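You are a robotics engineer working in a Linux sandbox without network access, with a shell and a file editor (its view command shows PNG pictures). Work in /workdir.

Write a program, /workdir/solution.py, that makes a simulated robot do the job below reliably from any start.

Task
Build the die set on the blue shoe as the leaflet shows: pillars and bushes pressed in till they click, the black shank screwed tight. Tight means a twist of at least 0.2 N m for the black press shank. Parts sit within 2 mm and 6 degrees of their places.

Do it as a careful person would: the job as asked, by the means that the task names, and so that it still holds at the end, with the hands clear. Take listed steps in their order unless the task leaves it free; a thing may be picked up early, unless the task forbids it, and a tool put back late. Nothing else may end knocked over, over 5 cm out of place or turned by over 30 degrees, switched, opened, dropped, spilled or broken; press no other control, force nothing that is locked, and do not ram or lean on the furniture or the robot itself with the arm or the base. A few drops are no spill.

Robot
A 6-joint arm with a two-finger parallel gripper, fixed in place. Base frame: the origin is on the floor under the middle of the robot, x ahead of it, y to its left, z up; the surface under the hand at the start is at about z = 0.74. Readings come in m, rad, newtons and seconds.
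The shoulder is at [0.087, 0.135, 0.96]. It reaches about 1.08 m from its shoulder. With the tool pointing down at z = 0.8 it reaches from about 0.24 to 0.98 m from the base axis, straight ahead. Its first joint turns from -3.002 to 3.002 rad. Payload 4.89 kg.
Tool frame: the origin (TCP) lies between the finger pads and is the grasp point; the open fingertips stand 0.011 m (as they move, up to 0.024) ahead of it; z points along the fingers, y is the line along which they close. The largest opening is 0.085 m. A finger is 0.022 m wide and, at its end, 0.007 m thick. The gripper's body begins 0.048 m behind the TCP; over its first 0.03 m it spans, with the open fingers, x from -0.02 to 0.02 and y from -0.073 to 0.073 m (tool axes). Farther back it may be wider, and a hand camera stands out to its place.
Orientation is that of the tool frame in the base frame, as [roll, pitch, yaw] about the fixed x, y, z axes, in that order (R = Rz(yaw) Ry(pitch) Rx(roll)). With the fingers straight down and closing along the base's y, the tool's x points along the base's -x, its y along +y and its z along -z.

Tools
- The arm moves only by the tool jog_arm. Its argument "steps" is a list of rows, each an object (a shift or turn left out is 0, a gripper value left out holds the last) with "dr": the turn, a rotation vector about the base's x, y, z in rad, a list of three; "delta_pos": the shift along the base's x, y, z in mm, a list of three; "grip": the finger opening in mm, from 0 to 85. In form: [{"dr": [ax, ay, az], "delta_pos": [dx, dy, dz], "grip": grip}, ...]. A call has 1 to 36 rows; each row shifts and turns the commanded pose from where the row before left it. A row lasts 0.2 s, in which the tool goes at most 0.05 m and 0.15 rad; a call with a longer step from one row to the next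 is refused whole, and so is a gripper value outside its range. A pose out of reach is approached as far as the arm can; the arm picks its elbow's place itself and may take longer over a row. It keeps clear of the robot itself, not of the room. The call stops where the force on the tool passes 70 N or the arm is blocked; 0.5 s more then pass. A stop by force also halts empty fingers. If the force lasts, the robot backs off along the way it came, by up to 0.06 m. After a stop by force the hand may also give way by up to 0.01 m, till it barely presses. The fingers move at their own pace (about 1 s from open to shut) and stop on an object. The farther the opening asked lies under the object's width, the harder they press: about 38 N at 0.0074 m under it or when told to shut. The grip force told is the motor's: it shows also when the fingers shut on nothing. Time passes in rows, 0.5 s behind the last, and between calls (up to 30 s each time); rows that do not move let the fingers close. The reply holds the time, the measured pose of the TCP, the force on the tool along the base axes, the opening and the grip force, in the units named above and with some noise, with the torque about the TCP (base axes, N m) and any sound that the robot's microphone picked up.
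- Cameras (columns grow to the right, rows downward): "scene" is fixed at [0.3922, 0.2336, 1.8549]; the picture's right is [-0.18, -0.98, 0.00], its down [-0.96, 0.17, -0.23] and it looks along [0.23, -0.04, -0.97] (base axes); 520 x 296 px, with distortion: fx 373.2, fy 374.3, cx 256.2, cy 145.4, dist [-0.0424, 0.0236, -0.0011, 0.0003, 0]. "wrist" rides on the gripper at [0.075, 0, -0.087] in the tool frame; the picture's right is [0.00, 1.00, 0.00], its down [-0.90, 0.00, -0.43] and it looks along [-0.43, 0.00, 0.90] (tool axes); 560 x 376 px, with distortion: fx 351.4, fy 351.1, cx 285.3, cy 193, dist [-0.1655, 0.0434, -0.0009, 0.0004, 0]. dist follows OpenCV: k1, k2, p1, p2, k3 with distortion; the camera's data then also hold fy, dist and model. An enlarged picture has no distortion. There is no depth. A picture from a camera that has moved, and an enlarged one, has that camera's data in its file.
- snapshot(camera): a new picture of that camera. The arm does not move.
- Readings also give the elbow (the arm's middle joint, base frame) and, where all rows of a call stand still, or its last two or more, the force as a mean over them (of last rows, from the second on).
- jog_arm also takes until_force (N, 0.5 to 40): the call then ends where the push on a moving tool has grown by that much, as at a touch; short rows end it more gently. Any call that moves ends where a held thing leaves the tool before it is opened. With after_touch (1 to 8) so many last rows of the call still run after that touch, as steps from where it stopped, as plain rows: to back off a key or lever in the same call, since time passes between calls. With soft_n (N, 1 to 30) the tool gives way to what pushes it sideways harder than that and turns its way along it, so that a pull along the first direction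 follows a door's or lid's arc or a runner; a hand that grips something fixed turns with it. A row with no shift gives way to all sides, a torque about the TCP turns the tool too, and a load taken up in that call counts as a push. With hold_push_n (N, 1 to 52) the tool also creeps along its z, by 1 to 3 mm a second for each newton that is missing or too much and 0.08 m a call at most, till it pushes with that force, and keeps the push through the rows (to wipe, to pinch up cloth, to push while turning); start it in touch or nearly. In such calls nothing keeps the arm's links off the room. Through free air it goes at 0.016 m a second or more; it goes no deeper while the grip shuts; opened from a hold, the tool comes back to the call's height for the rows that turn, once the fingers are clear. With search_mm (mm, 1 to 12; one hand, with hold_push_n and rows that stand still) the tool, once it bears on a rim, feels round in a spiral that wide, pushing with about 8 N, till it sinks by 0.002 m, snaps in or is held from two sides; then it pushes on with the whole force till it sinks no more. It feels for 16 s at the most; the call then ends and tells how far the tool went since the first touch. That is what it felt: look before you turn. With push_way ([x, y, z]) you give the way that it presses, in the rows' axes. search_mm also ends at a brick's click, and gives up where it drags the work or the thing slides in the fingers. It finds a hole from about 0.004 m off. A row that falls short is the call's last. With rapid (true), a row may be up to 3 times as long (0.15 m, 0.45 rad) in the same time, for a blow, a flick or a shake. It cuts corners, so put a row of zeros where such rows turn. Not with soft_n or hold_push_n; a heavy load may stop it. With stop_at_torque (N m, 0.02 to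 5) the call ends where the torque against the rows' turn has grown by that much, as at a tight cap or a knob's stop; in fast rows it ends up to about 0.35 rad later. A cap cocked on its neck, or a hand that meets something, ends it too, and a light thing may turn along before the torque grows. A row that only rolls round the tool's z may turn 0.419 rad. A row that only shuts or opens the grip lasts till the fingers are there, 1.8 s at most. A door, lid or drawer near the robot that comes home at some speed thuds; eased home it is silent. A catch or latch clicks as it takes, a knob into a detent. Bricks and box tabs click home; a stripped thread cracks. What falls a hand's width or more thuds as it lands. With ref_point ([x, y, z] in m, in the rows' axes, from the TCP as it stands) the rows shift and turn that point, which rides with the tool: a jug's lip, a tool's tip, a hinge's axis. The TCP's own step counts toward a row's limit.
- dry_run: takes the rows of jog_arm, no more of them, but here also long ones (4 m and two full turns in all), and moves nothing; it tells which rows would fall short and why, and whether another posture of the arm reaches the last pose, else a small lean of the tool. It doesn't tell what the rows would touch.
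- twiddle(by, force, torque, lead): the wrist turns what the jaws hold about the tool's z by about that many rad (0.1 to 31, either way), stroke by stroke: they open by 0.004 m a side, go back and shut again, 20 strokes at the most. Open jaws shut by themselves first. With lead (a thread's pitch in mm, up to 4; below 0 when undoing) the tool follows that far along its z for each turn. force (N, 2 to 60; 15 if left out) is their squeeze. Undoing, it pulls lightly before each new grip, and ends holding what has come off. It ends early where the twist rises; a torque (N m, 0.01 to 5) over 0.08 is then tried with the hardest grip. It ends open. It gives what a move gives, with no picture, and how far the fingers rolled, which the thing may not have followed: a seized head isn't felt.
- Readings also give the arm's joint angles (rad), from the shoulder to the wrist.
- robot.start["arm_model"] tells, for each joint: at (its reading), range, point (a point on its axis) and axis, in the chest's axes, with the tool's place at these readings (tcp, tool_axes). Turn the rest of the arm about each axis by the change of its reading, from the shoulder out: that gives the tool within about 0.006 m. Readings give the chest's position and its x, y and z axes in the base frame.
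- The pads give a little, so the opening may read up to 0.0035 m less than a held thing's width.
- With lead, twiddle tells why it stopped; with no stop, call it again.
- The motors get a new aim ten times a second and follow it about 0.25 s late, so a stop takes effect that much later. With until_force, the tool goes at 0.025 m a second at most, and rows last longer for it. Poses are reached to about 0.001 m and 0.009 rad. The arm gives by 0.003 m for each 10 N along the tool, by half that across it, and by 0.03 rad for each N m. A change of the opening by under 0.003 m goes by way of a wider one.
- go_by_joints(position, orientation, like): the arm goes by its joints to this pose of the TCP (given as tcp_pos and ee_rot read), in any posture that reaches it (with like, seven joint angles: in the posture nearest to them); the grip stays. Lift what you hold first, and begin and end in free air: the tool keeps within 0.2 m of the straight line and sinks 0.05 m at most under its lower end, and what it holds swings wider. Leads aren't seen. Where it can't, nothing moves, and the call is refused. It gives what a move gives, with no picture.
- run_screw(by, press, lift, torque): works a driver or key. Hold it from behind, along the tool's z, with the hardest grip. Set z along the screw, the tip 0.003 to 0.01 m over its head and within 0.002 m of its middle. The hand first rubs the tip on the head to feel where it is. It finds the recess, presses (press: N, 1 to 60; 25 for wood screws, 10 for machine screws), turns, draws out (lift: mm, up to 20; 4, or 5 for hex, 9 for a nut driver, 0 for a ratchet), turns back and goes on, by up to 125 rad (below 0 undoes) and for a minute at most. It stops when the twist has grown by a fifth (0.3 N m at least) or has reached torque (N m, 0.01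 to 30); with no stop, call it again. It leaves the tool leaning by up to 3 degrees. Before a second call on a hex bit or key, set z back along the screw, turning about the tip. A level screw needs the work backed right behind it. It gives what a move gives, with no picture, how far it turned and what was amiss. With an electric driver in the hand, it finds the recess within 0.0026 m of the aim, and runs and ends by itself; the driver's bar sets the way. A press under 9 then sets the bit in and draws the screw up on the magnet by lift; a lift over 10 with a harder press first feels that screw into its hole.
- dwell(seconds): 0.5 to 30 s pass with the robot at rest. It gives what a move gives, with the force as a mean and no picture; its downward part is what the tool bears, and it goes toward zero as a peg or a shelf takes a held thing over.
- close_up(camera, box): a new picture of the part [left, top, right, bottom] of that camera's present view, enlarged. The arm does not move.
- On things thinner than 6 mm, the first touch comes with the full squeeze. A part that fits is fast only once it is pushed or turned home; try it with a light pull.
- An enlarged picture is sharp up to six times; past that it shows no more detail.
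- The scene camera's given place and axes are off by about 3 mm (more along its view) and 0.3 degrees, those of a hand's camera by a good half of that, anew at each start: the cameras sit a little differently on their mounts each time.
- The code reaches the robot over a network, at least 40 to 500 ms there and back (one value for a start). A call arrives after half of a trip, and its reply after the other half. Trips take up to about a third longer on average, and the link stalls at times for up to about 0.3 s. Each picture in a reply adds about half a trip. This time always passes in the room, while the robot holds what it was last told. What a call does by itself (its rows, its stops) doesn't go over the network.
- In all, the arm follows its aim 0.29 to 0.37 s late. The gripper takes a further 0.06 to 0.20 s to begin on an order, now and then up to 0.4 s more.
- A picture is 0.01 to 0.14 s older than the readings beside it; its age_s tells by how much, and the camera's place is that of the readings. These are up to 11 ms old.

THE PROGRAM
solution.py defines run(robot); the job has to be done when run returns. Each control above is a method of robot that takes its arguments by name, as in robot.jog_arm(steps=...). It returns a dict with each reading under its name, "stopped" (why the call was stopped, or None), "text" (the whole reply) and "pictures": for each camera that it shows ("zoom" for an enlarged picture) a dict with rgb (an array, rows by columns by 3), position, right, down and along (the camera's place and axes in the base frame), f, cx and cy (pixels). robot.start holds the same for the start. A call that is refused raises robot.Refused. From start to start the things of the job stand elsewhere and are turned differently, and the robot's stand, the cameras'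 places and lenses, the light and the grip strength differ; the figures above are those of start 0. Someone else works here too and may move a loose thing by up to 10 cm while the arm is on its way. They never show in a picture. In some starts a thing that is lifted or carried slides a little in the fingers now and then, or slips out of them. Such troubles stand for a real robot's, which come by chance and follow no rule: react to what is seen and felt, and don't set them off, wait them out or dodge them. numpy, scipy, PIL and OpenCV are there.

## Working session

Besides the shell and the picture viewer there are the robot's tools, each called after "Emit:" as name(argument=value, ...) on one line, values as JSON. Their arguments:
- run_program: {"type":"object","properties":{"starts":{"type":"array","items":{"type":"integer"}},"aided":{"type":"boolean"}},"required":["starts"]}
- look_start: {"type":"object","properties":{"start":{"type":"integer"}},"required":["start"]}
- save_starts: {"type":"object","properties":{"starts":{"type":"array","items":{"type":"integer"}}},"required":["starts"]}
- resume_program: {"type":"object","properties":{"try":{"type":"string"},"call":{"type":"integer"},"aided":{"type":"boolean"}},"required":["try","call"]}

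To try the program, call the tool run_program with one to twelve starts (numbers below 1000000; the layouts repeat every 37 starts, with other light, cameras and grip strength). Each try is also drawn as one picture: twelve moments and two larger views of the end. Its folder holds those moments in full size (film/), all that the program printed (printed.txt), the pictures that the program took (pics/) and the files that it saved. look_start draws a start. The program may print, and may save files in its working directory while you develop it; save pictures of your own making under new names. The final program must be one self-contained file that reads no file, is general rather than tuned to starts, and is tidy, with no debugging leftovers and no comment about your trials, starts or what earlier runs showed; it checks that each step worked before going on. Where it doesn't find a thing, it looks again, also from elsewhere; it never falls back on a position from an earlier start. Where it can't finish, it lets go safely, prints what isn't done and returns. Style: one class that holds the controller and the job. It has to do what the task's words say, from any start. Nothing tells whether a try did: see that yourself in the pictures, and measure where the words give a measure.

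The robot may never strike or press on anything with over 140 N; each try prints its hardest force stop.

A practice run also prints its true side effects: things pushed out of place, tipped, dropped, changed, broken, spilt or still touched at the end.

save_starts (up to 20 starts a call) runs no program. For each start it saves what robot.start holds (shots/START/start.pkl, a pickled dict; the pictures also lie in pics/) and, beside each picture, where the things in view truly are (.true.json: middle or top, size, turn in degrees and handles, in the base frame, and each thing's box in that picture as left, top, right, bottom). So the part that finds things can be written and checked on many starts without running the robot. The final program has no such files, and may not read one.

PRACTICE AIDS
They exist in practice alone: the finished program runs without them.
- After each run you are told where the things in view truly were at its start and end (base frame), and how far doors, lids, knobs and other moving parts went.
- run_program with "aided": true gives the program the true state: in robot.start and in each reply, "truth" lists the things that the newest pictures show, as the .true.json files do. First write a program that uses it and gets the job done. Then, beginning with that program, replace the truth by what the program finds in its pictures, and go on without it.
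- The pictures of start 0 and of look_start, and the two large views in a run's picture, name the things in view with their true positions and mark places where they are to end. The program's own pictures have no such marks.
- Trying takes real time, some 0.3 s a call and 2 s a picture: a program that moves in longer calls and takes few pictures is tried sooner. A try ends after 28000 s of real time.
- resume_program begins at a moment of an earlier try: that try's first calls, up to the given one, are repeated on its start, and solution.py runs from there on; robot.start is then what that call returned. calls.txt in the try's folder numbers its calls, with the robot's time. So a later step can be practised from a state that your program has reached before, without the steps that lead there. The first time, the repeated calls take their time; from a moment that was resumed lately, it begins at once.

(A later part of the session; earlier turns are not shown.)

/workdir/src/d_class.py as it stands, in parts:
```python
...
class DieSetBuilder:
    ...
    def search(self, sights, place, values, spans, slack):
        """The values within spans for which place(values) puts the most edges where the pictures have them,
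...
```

Emit:
run_program(starts=[18,45,54], aided=true)

```text
start 18: the program ran to its end; ended at 2299 s after 934 calls; force stops 0; side effects: none; picture: runs/029_start18/film.png
truly, at the start (base frame, m): blue die shoe middle [0.817, 0.037, 0.751], turned -124.0 degrees; steel dowel middle [0.78, 0.288, 0.772], turned -66.0 degrees; steel dowel middle [0.798, 0.248, 0.772], turned -66.0 degrees; black die plate middle [0.531, 0.245, 0.747], turned 167.0 degrees; brass stripper plate middle [0.941, 0.296, 0.746], turned 99.0 degrees; aluminium top shoe middle [0.643, -0.064, 0.749], turned -81.0 degrees; round die insert middle [0.576, -0.188, 0.747], turned -69.0 degrees; green die spring middle [0.819, 0.471, 0.765], turned -70.0 degrees; headed punch middle [0.797, -0.421, 0.765], turned -103.0 degrees; round die insert middle [0.869, -0.333, 0.747], turned 138.0 degrees; green die spring middle [0.545, 0.104, 0.765], turned -49.0 degrees; headed punch middle [0.749, -0.37, 0.765], turned -87.0 degrees; guide pillar middle [0.742, 0.372, 0.806], turned -66.0 degrees; guide pillar middle [0.761, 0.33, 0.806], turned -66.0 degrees; bronze guide bush middle [0.975, -0.392, 0.753], turned 118.0 degrees; bronze guide bush middle [0.728, -0.329, 0.753], turned 178.0 degrees
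truly, at the end (base frame, m): blue die shoe middle [0.817, 0.037, 0.751], turned -124.0 degrees; steel dowel middle [0.78, 0.288, 0.772], turned -66.0 degrees; steel dowel middle [0.798, 0.248, 0.772], turned -66.0 degrees; brass stripper plate middle [0.818, 0.038, 0.782], turned 56.0 degrees; aluminium top shoe middle [0.817, 0.037, 0.821], turned 56.0 degrees; round die insert middle [0.576, -0.188, 0.747], turned -69.0 degrees; headed punch middle [0.797, -0.421, 0.765], turned -103.0 degrees; round die insert middle [0.869, -0.333, 0.747], turned 138.0 degrees; green die spring middle [0.78, -0.017, 0.787], turned -53.0 degrees; headed punch middle [0.749, -0.37, 0.765], turned -87.0 degrees; guide pillar middle [0.854, 0.092, 0.8], turned -71.0 degrees; guide pillar middle [0.781, -0.018, 0.8], turned -70.0 degrees; bronze guide bush middle [0.781, -0.018, 0.827], turned -125.0 degrees; bronze guide bush middle [0.854, 0.092, 0.827], turned -67.0 degrees; black press shank middle [0.82, -0.103, 0.766], turned -83.0 degrees; drilled beech block middle [0.77, 0.31, 0.754], turned -66.0 degrees
Setback: sabotage.
Setback: sabotage.
Setback: the top stopped 44 mm above its seat.
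Setback: the top stopped 43 mm above its seat.
Setback: the top is not where it was seen.
The die set is built.

start 45: the program ran to its end; ended at 2384 s after 932 calls; force stops 0; side effects: none; picture: runs/029_start45/film.png
truly, at the start (base frame, m): blue die shoe middle [0.762, 0.075, 0.751], turned -175.0 degrees; black die plate middle [0.526, 0.143, 0.747], turned -30.0 degrees; brass stripper plate middle [0.65, 0.294, 0.746], turned -80.0 degrees; aluminium top shoe middle [0.677, -0.158, 0.749], turned -89.0 degrees; round die insert middle [0.508, -0.403, 0.747], turned -9.0 degrees; green die spring middle [0.49, 0.306, 0.765], turned 152.0 degrees; headed punch middle [0.769, -0.465, 0.765], turned -178.0 degrees; green die spring middle [0.679, 0.4, 0.765], turned -15.0 degrees; headed punch middle [0.604, -0.03, 0.765], turned -36.0 degrees; guide pillar middle [0.871, 0.319, 0.806], turned -115.0 degrees; guide pillar middle [0.851, 0.278, 0.806], turned -115.0 degrees; bronze guide bush middle [0.665, -0.374, 0.753], turned 53.0 degrees; bronze guide bush middle [0.505, -0.153, 0.753], turned 38.0 degrees; black press shank middle [0.748, -0.07, 0.766], turned 115.0 degrees
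truly, at the end (base frame, m): blue die shoe middle [0.762, 0.074, 0.751], turned -175.0 degrees; black die plate middle [0.763, 0.074, 0.769], turned -175.0 degrees; brass stripper plate middle [0.761, 0.076, 0.782], turned 5.0 degrees; aluminium top shoe middle [0.551, -0.22, 0.769], turned 90.0 degrees; round die insert middle [0.508, -0.403, 0.747], turned -9.0 degrees; green die spring middle [0.696, 0.069, 0.787], turned 156.0 degrees; headed punch middle [0.769, -0.465, 0.765], turned -178.0 degrees; green die spring middle [0.827, 0.081, 0.787], turned -11.0 degrees; headed punch middle [0.604, -0.03, 0.765], turned -36.0 degrees; guide pillar middle [0.827, 0.08, 0.8], turned -111.0 degrees; guide pillar middle [0.696, 0.069, 0.8], turned -111.0 degrees; bronze guide bush middle [0.55, -0.155, 0.755], turned -37.0 degrees; black press shank middle [0.748, -0.07, 0.766], turned 115.0 degrees
Setback: sabotage.
Setback: there is no free spot for the stripper.
Setback: the stripper is not where it was seen.
Setback: sabotage.
Stopped: no top is to be seen. Not done: top

start 54: the program ran to its end; ended at 1252 s after 814 calls; force stops 0; side effects: none; picture: runs/029_start54/film.png
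truly, at the start (base frame, m): blue die shoe middle [0.733, 0.04, 0.751], turned -82.0 degrees; steel dowel middle [0.868, 0.275, 0.772], turned -73.0 degrees; steel dowel middle [0.881, 0.233, 0.772], turned -73.0 degrees; black die plate middle [0.9, 0.076, 0.747], turned -11.0 degrees; brass stripper plate middle [0.568, 0.096, 0.746], turned 112.0 degrees; aluminium top shoe middle [0.641, -0.146, 0.749], turned -163.0 degrees; round die insert middle [0.562, -0.226, 0.747], turned 74.0 degrees; green die spring middle [0.628, 0.232, 0.765], turned 112.0 degrees; headed punch middle [0.886, -0.096, 0.765], turned -9.0 degrees; round die insert middle [0.647, -0.315, 0.747], turned -51.0 degrees; green die spring middle [0.784, 0.511, 0.765], turned -35.0 degrees; headed punch middle [0.899, -0.06, 0.765], turned 119.0 degrees; guide pillar middle [0.841, 0.363, 0.806], turned -73.0 degrees; guide pillar middle [0.854, 0.319, 0.806], turned -73.0 degrees; bronze guide bush middle [0.516, -0.241, 0.753], turned 144.0 degrees; bronze guide bush middle [0.922, -0.185, 0.753], turned 33.0 degrees
truly, at the end (base frame, m): blue die shoe middle [0.733, 0.04, 0.751], turned -83.0 degrees; steel dowel middle [0.868, 0.275, 0.772], turned -73.0 degrees; steel dowel middle [0.881, 0.233, 0.772], turned -73.0 degrees; black die plate middle [0.733, 0.04, 0.769], turned -83.0 degrees; brass stripper plate middle [0.734, 0.041, 0.782], turned 97.0 degrees; aluminium top shoe middle [0.733, 0.04, 0.821], turned 97.0 degrees; round die insert middle [0.562, -0.226, 0.747], turned 74.0 degrees; green die spring middle [0.741, -0.025, 0.787], turned 120.0 degrees; headed punch middle [0.886, -0.096, 0.765], turned -9.0 degrees; round die insert middle [0.647, -0.315, 0.747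], turned -51.0 degrees; headed punch middle [0.899, -0.06, 0.765], turned 119.0 degrees; guide pillar middle [0.725, 0.106, 0.8], turned -66.0 degrees; guide pillar middle [0.742, -0.025, 0.8], turned -50.0 degrees; bronze guide bush middle [0.725, 0.106, 0.827], turned 62.0 degrees; bronze guide bush middle [0.742, -0.025, 0.827], turned -143.0 degrees; black press shank middle [0.834, -0.432, 0.766], turned -101.0 degrees
Setback: there is no free spot for the die.
Setback: sabotage.
Setback: the stripper is not where it was seen.
Setback: the spring has been moved.
Setback: the spring is not where it was seen.
Setback: the bush stopped 10 mm above its seat.
Setback: the top is not where it was seen.
Setback: sabotage.
The die set is built.
```

```bash
cd /workdir; F='SABOT|SETBACK|examine|grasp|gripped|set down|SLID|HEARD|MISSING|hindered|lost|found|dragged|hold '; ./lg 029_start45 140 | grep -E "$F" | awk '/SABOTAGE die 0.8/{p=1} p' | grep -v "gripped.*open [123]" | uniq -f2 | cut -c1-130 | head -110
```

```text
 170.0 c27 SABOTAGE die 0.80 
 170.0 c28 grasp die 3.90 [  -9.1   22.8 -800. ] 64.00 
 175.9 c29 grasp die 3.84 [  -9.1   22.8 -800. ] 64.00 
 188.9 c29 gripped [517.7 148.1 765.1] [-0.1 -0.   0.4] [0.04, -0.02, -0.03] open 49.6 27.60 
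 188.9 c29 ref [-0.1  0.1  1.6] 0.59 0.59 hold [  -9.3   22.5 -801.9] 
 201.9 c30 set down [527.  166.1 785.7] [-0.3  0.3 -4.2] [-0.08, -0.04, -0.02] open 49.6 28.10 stopped in row 7: TOUCH 
 206.4 c30 SABOTAGE die 2.30 
 206.4 c31 grasp die 17.53 [    3.3    17.5 -2300. ] 64.00 
 211.8 c32 grasp die 17.47 [    3.3    17.5 -2300. ] 64.00 
 222.5 c32 gripped [520.9 174.7 795.9] [ 0.1 -0.   0.1] [0.01, 0.0, 0.03] open 49.5 27.50 
 222.5 c33 ref [-0.5  0.8  2. ] 0.51 0.59 hold [    2.4    17.3 -2301.3] 
 235.3 c33 set down [529.8 161.  754.5] [ 0.5  0.4 -4. ] [-0.03, -0.01, 0.0] open 49.5 28.80 stopped in row 7: TOUCH 
 239.7 c33 SABOTAGE done 
 239.7 c33 SETBACK sabotage 
 247.5 c35 examine die [530. 160.] rest 0.64 [529.9 161.1 747. ] 180.00 d019 d020
 247.5 c36 grasp die 22.03 [    3.3    17.5 -2300. ] 64.00 
 253.8 c37 grasp die 21.99 [    3.3    17.5 -2300. ] 64.00 
 263.9 c37 gripped [529.9 151.3 765.3] [-0.1  0.   0. ] [-0.06, 0.12, 0.0] open 49.8 28.00 
 263.9 c37 ref [ 0.8 -1.1  2. ] 0.57 0.60 hold [    2.4    18.4 -2304.7] 
 276.7 c37 set down [529.8 166.6 782.7] [-0.1  0.4 -3.3] [0.09, 0.02, -0.01] open 49.8 27.40 stopped in row 10: TOUCH 
 279.6 c38 grasp die 7.76 [  -9.1   22.8 -800. ] 64.00 
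 284.5 c39 grasp die 7.70 [  -9.1   22.8 -800. ] 64.00 
 294.7 c39 gripped [529.8 141.9 795.2] [ 0.1 -0.1  0.1] [-0.01, 0.0, -0.02] open 50.0 27.20 
 294.7 c39 ref [ 0.5 -1.3  0.1] 0.51 0.65 hold [  -9.1   23.4 -796.9] 
 306.4 c39 set down [549.8 140.8 739.2] [ 0.2 -0.3 -4.1] [0.04, -0.06, 0.01] open 50.0 27.60 stopped in row 9: TOUCH 
 319.8 c39 gripped [549.1 141.3 763.3] [ 0.  -0.2  0.3] [-0.12, 0.08, 0.05] open 49.4 27.30 
 319.8 c40 ref [-0.1  0.1 -0. ] 0.66 0.65 hold [-0.2 20.3 -4.9] 
 351.1 c40 SABOTAGE stripper 0.80 
 351.1 c42 grasp stripper 3.92 [  -9.1   22.8 -800. ] 64.00 
 358.3 c43 grasp stripper 3.85 [  -9.1   22.8 -800. ] 64.00 
 370.7 c43 gripped [651.7 284.2 765.8] [-0.1  0.1  0.2] [-0.03, 0.02, 0.03] open 49.6 27.80 
 370.7 c44 ref [-0.  -0.  -6.2] 0.69 0.69 hold [  -9.9   22.7 -802.8] 
 385.4 c44 set down [676.1 257.7 785.4] [-0.4  0.7 -2.8] [0.04, 0.09, 0.04] open 49.6 27.50 stopped in row 8: TOUCH 
 388.4 c44 SABOTAGE stripper 2.30 
 388.4 c45 grasp stripper 17.53 [    4.8    18.8 -2300. ] 64.00 
 394.1 c47 grasp stripper 17.47 [    4.8    18.8 -2300. ] 64.00 
 402.9 c47 gripped [686.2 251.7 795.3] [-0.  -0.   0.2] [0.03, 0.0, -0.01] open 49.4 27.60 
 402.9 c47 ref [ 0.7 -1.3  7.7] 0.26 0.25 hold [    5.3    18.7 -2299.5] 
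 405.3 c47 SLID stripper [  2.3  11.1 208.6] 0.27 0.63 d034
 405.3 c48 SETBACK there is no free spot for the stripper 
 415.0 c48 set down [675.5 256.9 778.3] [-0.1  0.1 -3.6] [-0.03, -0.05, -0.01] open 49.4 27.80 
 418.0 c49 grasp stripper 7.77 [  -9.1   22.8 -800. ] 64.00 
 425.6 c49 SETBACK the stripper is not where it was seen 
 430.4 c51 examine stripper [670. 260.] rest 0.15 [653.  270.8 746. ] 0.00 
 430.4 c71 examine stripper [670. 260.] lean 0.16 [663.9 264.2 742.7] 176.70 
 493.8 c77   found stripper [639.7 277.4 752. ] 0.65 
 493.8 c80 MISSING [] 
 493.8 c81 grasp stripper 22.04 [  -4.8   18.8 2300. ] 64.00 
 507.2 c82 grasp stripper 22.00 [  -4.8   18.8 2300. ] 64.00 
 516.5 c82 gripped [650.6 272.3 765.1] [ 0.1 -0.2  0.2] [0.0, -0.08, 0.04] open 49.6 27.50 
 516.5 c82 ref [-0.9  1.7 -1.6] 0.44 0.60 hold [  -4.7   19.4 2304.3] 
 527.6 c82 set down [665.8 262.9 786. ] [ 0.   1.  -3.2] [0.02, 0.03, -0.01] open 49.6 28.10 stopped in row 6: TOUCH 
 530.5 c83 grasp stripper 7.76 [  9.1  22.8 800. ] 64.00 
 535.5 c84 grasp stripper 7.70 [  9.1  22.8 800. ] 64.00 
 544.7 c84 gripped [687.4 250.6 795.4] [0.3 0.2 0.1] [0.0, 0.01, -0.02] open 49.7 28.10 
 544.7 c84 ref [-1.1  1.5  1.5] 0.46 0.56 hold [  8.3  23.  796.1] 
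 556.1 c85 set down [669.6 260.3 740.3] [ 0.1  0.2 -3.1] [0.05, 0.03, 0.0] open 49.7 28.30 stopped in row 7: TOUCH 
 569.8 c85 gripped [669.9 259.9 763.4] [-0.4 -0.2  0.2] [0.02, -0.1, -0.01] open 49.6 27.70 
 569.8 c85 ref [-0.2  0.3 -2.8] 0.65 0.64 hold [-0.4 20.7 -2.6] 
 614.2 c87 ref [ -0.7  -0.8 -54.4] 0.36 0.54 hold [-0.2 23.5 -0.3] 
 661.5 c91 ref [-2.1  3.5 14.8] 0.40 0.43 hold [-0.1 23.2 -3.3] 
 663.8 c91 SLID spring [  1.4  -5.4 -70.3] 0.38 0.55 d052
 675.3 c91 set down [670.1 379.3 742.1] [-0.7 -0.1 -0.9] [0.01, -0.02, 0.0] open 32.1 27.40 stopped in row 5: TOUCH 
 688.2 c92 ref [-2.   3.7 17.4] 0.40 0.42 hold [ 0.2 23.7  3.1] 
 690.6 c93 hold spring [  1.3  -5.4 -73.2] 0.41 0.55 d055
 697.7 c94 hold spring [  1.5  -5.8 -73.8] 0.41 0.53 d057
 717.2 c94 hold spring [ 1.1 -1.6  4.8] 0.41 0.51 d058
 743.7 c96 ref [-0.1  0.1 -2.7] 0.75 0.75 hold [-0.2 23.6  2.2] 
 773.6 c97 HEARD heard: snap 
 792.3 c98 ref [-0.  -0.  -2.9] 0.76 0.75 hold [ 0.2 23.1 -3.1] 
 815.5 c99 HEARD heard: snap 
 822.0 c99 SABOTAGE top 0.80 
 822.0 c101 grasp top 4.58 [  -9.1   22.8 -800. ] 64.00 
 829.1 c103 grasp top 4.52 [  -9.1   22.8 -800. ] 64.00 
 841.8 c103 gripped [ 677.3 -168.2  766. ] [-0.3  0.2  1.9] [-0.09, 0.16, 0.22] open 49.9 27.60 
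 841.8 c103 ref [-0.2 -0.8 17.6] 0.60 0.64 hold [  -9.1   23.7 -799.4] 
 854.0 c104 set down [ 569.8 -210.4  825.4] [ 0.1  0.4 -3. ] [0.07, 0.07, 0.02] open 49.9 27.50 stopped in row 8: TOUCH 
 857.0 c104 SABOTAGE top 2.30 
 857.0 c105 grasp top 17.53 [    0.3    14.8 -2300. ] 64.00 
 861.2 c106 grasp top 17.50 [    0.3    14.8 -2300. ] 64.00 
 873.4 c106 gripped [ 570.6 -217.1  836.7] [-0.3  0.2  0.1] [-0.03, 0.03, 0.02] open 50.0 28.00 
 873.4 c107 ref [ 0.1 -0.2  1.3] 0.49 0.50 hold [   -0.3    14.2 -2301.8] 
 879.9 c108 hold top [-0.1 -0.2 -3.8] 0.44 0.44 d072
 889.0 c108 set down [ 550.7 -220.9  771.1] [ 0.1  1.7 -2.2] [0.06, -0.04, 0.05] open 50.0 27.40 stopped in row 4: TOUCH 
 892.0 c108 SABOTAGE done 
 892.0 c108 SETBACK sabotage 
 899.4 c113 examine top [550. -70.] rest 0.10 [549.4 -88.1 759.2] 180.00 
 899.4 c134 examine top [550. -70.] lean 0.10 [549.4 -88.1 759.2] 180.00 
 974.6 c147 MISSING ['top'] 
1004.1 c164 examine top [ 548.7 -214.2] rest 0.27 [ 552.7 -219.1  759.2] 180.00 
1004.1 c185 examine top [ 548.7 -214.2] lean 0.38 [ 550.7 -219.7  768.1] 172.10 d073 d074
1034.5 c190 examine top [550. -70.] rest 0.07 [570.7 -96.7 749. ] 0.00 
1034.5 c210 examine top [550. -70.] lean 0.07 [570.7 -96.7 749. ] 0.00 
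1063.5 c215 examine top [ 550. -105.] rest 0.11 [ 547.8 -128.4  826. ] 90.00 
1063.5 c235 examine top [ 550. -105.] lean 0.11 [ 547.8 -128.4  826. ] 90.00 
1131.0 c246 MISSING ['top'] 
1161.0 c264 examine top [ 553.3 -214.3] rest 0.24 [ 552.7 -219.   759.2] 180.00 
1161.0 c282 examine top [ 553.3 -214.3] lean 0.38 [ 550.7 -219.6  768.8] 172.45 d075 d076
1188.4 c286 examine top [550. -70.] rest 0.07 [570.8 -95.6 749. ] 0.00 
1188.4 c307 examine top [550. -70.] lean 0.07 [570.8 -95.6 749. ] 0.00 
1217.5 c311 examine top [ 550. -105.] rest 0.10 [ 563.  -131.9  826. ] 90.00 
1217.5 c331 examine top [ 550. -105.] lean 0.10 [ 563.  -131.9  826. ] 90.00 
1245.8 c336 examine top [550. -35.] rest -0.00 [531.1 -58.5 826. ] 90.00 
1245.8 c355 examine top [550. -35.] lean 0.04 [528.9 -57.9 770.9] 14.41 
1274.7 c360 examine top [515. -70.] rest 0.05 [503.7 -96.4 826. ] 90.00 
1274.7 c381 examine top [515. -70.] lean 0.05 [503.7 -96.4 826. ] 90.00 
1304.9 c386 examine top [585. -70.] rest 0.02 [590.1 -96.1 826. ] 90.00 
1304.9 c406 examine top [585. -70.] lean 0.02 [590.1 -96.1 826. ] 90.00 
1377.2 c418 MISSING ['top'] 
1406.0 c434 examine top [ 549.1 -213.6] rest 0.26 [ 552.9 -219.   759.2] 180.00 
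```

```bash
cd /workdir && cat > /tmp/st2.py <<'EOF'
import re,glob,numpy as np
seqs=[]
for f in glob.glob('runs/029*/log.txt'):
    cur=[]
    for l in open(f):
        m=re.search(r'settle \[(.*?)\] \[(.*?)\]',l)
        if m: cur.append(np.array((m.group(1)+' '+m.group(2)).replace('-',' -').split(),float))
        elif cur: seqs.append(np.array(cur)); cur=[]
print(len(seqs), np.bincount([len(s) for s in seqs]))
for s in seqs[:24]: print(' | '.join('%.1f %.1f z%.1f r%.0f'%(x[0],x[1],x[2],np.linalg.norm(x[3:])) for x in s))
EOF
python3 /tmp/st2.py
```

```text
29 [ 0  0  4  5  1  2  5  0 12]
-2.2 2.8 z1.3 r2 | -0.8 -0.1 z-0.2 r2 | 0.5 0.2 z-0.3 r2 | 0.6 0.2 z-0.2 r2 | 0.1 -0.5 z-0.4 r2 | 0.6 0.1 z-0.0 r2 | 0.2 -0.6 z0.7 r2 | -0.7 0.0 z-0.1 r2
-0.1 1.3 z2.4 r5 | -0.7 -0.9 z0.5 r7 | 0.5 0.1 z0.1 r3 | 0.5 0.1 z0.3 r2 | 0.5 0.1 z0.3 r2 | 0.4 0.1 z0.3 r2 | 0.4 0.1 z0.3 r2 | -0.5 0.1 z-0.5 r2
-0.9 0.1 z0.0 r5 | 0.1 0.2 z0.3 r5
0.5 0.9 z0.4 r7 | 0.4 -0.4 z-0.2 r7 | 0.1 0.4 z0.3 r7 | -0.6 0.2 z0.3 r5 | 0.1 0.3 z-0.3 r6 | -0.2 0.4 z-0.1 r7 | 0.9 0.1 z0.1 r5 | 0.0 -0.9 z0.3 r9
-0.1 -0.6 z3.1 r5 | -0.2 0.9 z1.2 r4 | -0.8 0.0 z0.5 r4 | 0.2 -0.6 z-0.4 r5 | -0.5 0.2 z0.1 r5 | 0.4 -0.2 z-0.4 r5 | 0.4 0.1 z0.5 r4 | -1.1 0.0 z-0.1 r4
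-1.5 -0.6 z0.2 r5 | -0.3 -0.4 z0.4 r7 | -0.7 -0.1 z0.3 r4 | 1.0 -0.1 z-0.2 r3 | 0.1 0.8 z0.1 r3 | -0.1 -0.2 z0.0 r3
0.3 0.3 z2.0 r2 | -0.3 0.5 z0.6 r2 | -0.3 0.4 z0.6 r2 | -0.3 0.4 z0.7 r2 | -0.2 0.5 z-0.3 r2 | 0.5 -0.0 z-0.0 r2 | -0.5 0.5 z0.1 r2 | 0.4 -0.1 z-0.9 r2
0.4 -1.2 z2.2 r4 | -0.1 -0.7 z0.5 r4 | 0.4 0.7 z-0.7 r11 | -0.4 0.9 z0.5 r6 | -1.0 0.0 z0.7 r4 | 0.6 0.0 z-0.0 r4 | -0.1 -0.3 z0.3 r7 | -0.1 -0.3 z0.4 r6
-0.2 -1.1 z1.0 r6 | -0.2 0.1 z-0.0 r6 | -0.1 0.1 z0.3 r6 | -0.1 0.1 z0.3 r6 | 0.6 -0.5 z0.4 r6 | -0.2 0.0 z0.5 r4
0.9 1.7 z2.1 r5 | -0.1 -0.2 z0.7 r4
-0.7 -0.3 z0.3 r3 | 0.9 -0.3 z0.7 r2 | -0.2 0.5 z0.3 r3 | -0.5 -0.3 z-0.2 r3 | -0.2 0.4 z0.2 r2 | 0.6 -0.2 z-0.9 r3 | -0.4 0.3 z-0.2 r3 | -0.5 0.3 z0.3 r3
0.0 -0.2 z4.0 r3 | -0.2 -0.4 z1.5 r3 | -0.2 -0.1 z-0.1 r3
1.2 0.8 z2.3 r5 | -0.4 0.2 z0.2 r4 | -0.4 0.1 z0.2 r3 | -0.4 0.1 z0.2 r3 | 0.3 -0.4 z0.8 r4 | 0.3 -0.4 z-0.1 r3 | -0.2 0.4 z-0.4 r3 | -0.1 0.2 z-0.1 r3
-0.5 1.4 z0.7 r7 | -0.0 -0.2 z-0.2 r9 | -0.1 -0.2 z0.1 r2
-0.4 0.7 z2.6 r8 | -0.1 0.0 z0.5 r9 | 0.1 0.3 z0.6 r5
-1.2 0.5 z-0.3 r3 | -0.1 -0.4 z0.0 r3 | 0.2 0.8 z-0.6 r3 | 0.9 0.6 z0.3 r3 | -0.4 -0.4 z0.6 r3 | -0.4 -0.2 z0.0 r3 | 0.2 0.8 z-0.8 r3 | -0.2 -0.4 z0.1 r3
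0.4 0.3 z3.0 r2 | -0.2 -0.5 z0.7 r1 | 0.7 0.1 z-0.2 r1 | -0.2 -0.5 z0.3 r1 | -0.2 -0.5 z0.3 r1 | 0.2 -0.1 z-0.6 r1
0.8 -1.5 z2.9 r9 | -1.0 -0.8 z0.9 r4 | 0.5 0.0 z-0.1 r4 | 0.5 0.1 z-0.3 r4 | -0.2 0.8 z0.8 r4 | -0.1 -0.7 z0.7 r4 | -0.1 -0.6 z0.3 r4 | -0.6 1.0 z-0.5 r4
0.5 -0.4 z0.8 r6 | -1.0 -0.3 z0.9 r7 | -0.8 -0.3 z0.5 r4 | 0.8 0.3 z-0.2 r9 | -0.4 -0.4 z0.2 r6 | -0.2 -0.5 z-0.3 r5 | -0.3 -0.5 z-0.0 r4 | 0.9 -0.1 z0.3 r8
-0.0 0.9 z2.9 r10 | 1.1 0.2 z1.4 r4 | -0.7 -0.3 z-0.0 r5 | -0.0 0.4 z0.2 r4 | 0.1 0.2 z-0.1 r4
-1.4 1.1 z0.2 r9 | 0.0 1.4 z0.6 r3 | 0.2 -0.3 z0.1 r2 | 0.2 -0.2 z0.1 r2
-0.0 0.3 z0.4 r7 | -0.1 0.3 z0.2 r4
0.1 -0.1 z3.5 r2 | 0.5 0.9 z0.9 r1 | -0.1 -0.0 z0.3 r2
0.0 0.8 z2.3 r6 | 0.1 0.8 z0.4 r5 | -0.1 -0.7 z0.0 r9 | -0.1 0.6 z-0.2 r8 | -0.1 -0.9 z-0.7 r8 | 0.1 0.3 z-0.8 r6
```

```bash
cd /workdir && ./mk && wc -l solution.py src/*.py && cat src/a_head.py src/b_models.py
```

```text
1844 solution.py
  1844 solution.py
    24 src/a_head.py
    53 src/b_models.py
   365 src/c_geom.py
   450 src/d_class.py
   322 src/e_survey.py
   588 src/f_job.py
    27 src/x_collect.py
   125 src/x_exp.py
    38 src/y_debug.py
     4 src/z_tail.py
  3840 total
"""Builds the die set on the blue shoe, in the order of its leaflet.

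Parts are found by matching edge models to the hand camera's pictures, measured again before each
grasp and in the fingers, seated by feel and checked by eye. Lengths are in metres unless marked mm.
"""
import re
from collections import Counter
from contextlib import suppress
from functools import cache
from itertools import islice, product
from types import SimpleNamespace as Record

import cv2
import numpy as np
from scipy.ndimage import minimum_filter1d
from scipy.spatial.transform import Rotation

MM = 0.001
UP = np.array([0.0, 0.0, 1.0])
OVER = np.diag([-1.0, 1.0, -1.0])
TABLE = 0.74
STILL = {'delta_pos': [0, 0, 0]}
BLOCKED = 100.0


# Shapes in mm, each standing on z = 0. A turned part has an outline of (radius, z) corners and the
# rims of its bore; a plate has a size, a corner radius and holes (x, y, radius, chamfer).
PILLAR_HOLES = ((-66, 0), (66, 0))
DOWEL_HOLES = ((-34, -14), (34, 14))
PUNCH_HOLES = ((-14, 0), (14, 0))
SHAPES = {
    'pillar': dict(outline=((7, 0), (8, 1), (8, 111), (7, 112))),
    'dowel': dict(outline=((4.2, 0), (5, 0.8), (5, 43.2), (4.2, 44))),
    'insert': dict(outline=((7.1, 0), (8, 0.9), (8, 13.1), (7.1, 14)), bore=(4.2, 0.6)),
    'spring': dict(outline=((15.9, 0), (15.9, 48)), bore=(8.6, 0)),
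    'bush': dict(outline=((10, 0), (11, 1), (11, 17), (14.5, 17), (14.5, 25.8), (13.9, 26.4)), bore=(8.3, 0.6)),
    'punch': dict(outline=((3.5, 0), (4, 0.5), (4, 43), (6.4, 43), (6.4, 49.6), (6, 50))),
    'shank': dict(outline=((4, 0), (4, 9.5), (22, 9.5), (22, 14.3), (21, 15.3), (12.5, 15.3), (12.5, 51.5),
                           (10.7, 53.3))),
    'shoe': dict(size=(180, 90, 22), corner=6, holes=[(*p, 8.2, 1) for p in PILLAR_HOLES]
                 + [(*p, 5.2, 0.9) for p in DOWEL_HOLES] + [(*p, 5, 0.9) for p in PUNCH_HOLES]),
    'die': dict(size=(90, 50, 14), corner=3, holes=[(*p, 5.4, 1) for p in DOWEL_HOLES]
                + [(*p, 8.3, 0.9) for p in PUNCH_HOLES]),
    'stripper': dict(size=(90, 50, 12), corner=3, holes=[(*p, 5.4, 1) for p in DOWEL_HOLES]
                     + [(*p, 4.4, 0.9) for p in PUNCH_HOLES]),
    'top': dict(size=(172, 50, 18), corner=6, holes=[(*p, 11.2, 1) for p in PILLAR_HOLES]
                + [(*p, 6.8, 0.6) for p in PUNCH_HOLES] + [(0, 0, 4, 0.9)]),
    'rack': dict(size=(190, 60, 28), corner=3, holes=[]),
    'block': dict(size=(160, 60, 28), corner=3, holes=[]),
}
PLATES = tuple(kind for kind, shape in SHAPES.items() if 'size' in shape)
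REVERSIBLE = ('pillar', 'dowel', 'insert', 'spring')
STANDS = ('rack', 'block')
RACKED = ('pillar', 'dowel', 'punch')

# The leaflet's steps. In mm: the height of the seated part's foot on its carrier, how far it travels
# from the rim to there, the height of the face that the fingers must stay above, the part's width
# between the fingers, and the height above its foot at which their tips hold it.
STEPS = {kind: Record(carrier=carrier, spots=spots, clicks=kind in ('pillar', 'bush'), **{
    name: size * MM for name, size in zip(('level', 'entry', 'face', 'width', 'hold'), sizes)})
    for kind, carrier, spots, *sizes in (
        ('pillar', 'shoe', PILLAR_HOLES, 4, 18, 22, 16, 82),
        ('dowel', 'shoe', DOWEL_HOLES, 10, 12, 22, 10, 24),
        ('die', 'shoe', ((0, 0),), 22, 32, 22, 50, 3),
        ('insert', 'shoe', PUNCH_HOLES, 22, 14, 36, 16, 6.5),
        ('stripper', 'shoe', ((0, 0),), 36, 18, 22, 50, 3),
        ('spring', 'shoe', PILLAR_HOLES, 22, 94, 22, 32, 28),
        ('bush', 'top', PILLAR_HOLES, 1.8, 16.2, 18, 29, 16),
        ('top', 'shoe', ((0, 0),), 72, 44, 22, 50, 3),
        ('punch', 'top', PUNCH_HOLES, -32, 50, 18, 13, 38),
        ('shank', 'top', ((0, 0),), 8.5, 9.5, 18, 25, 26))}

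# The shank's thread: its pitch, the turn from where it takes to where the flange seats, and the twist asked for.
PITCH_MM, THREAD, TIGHT = 1.25, 8 * np.pi, 0.2

# The stretch of bench that is searched: its corner, the size of a cell, and the cells along x and y.
CORNER, CELL, CELLS = np.array([0.32, -0.76]), 1.5 * MM, (560, 960)
```

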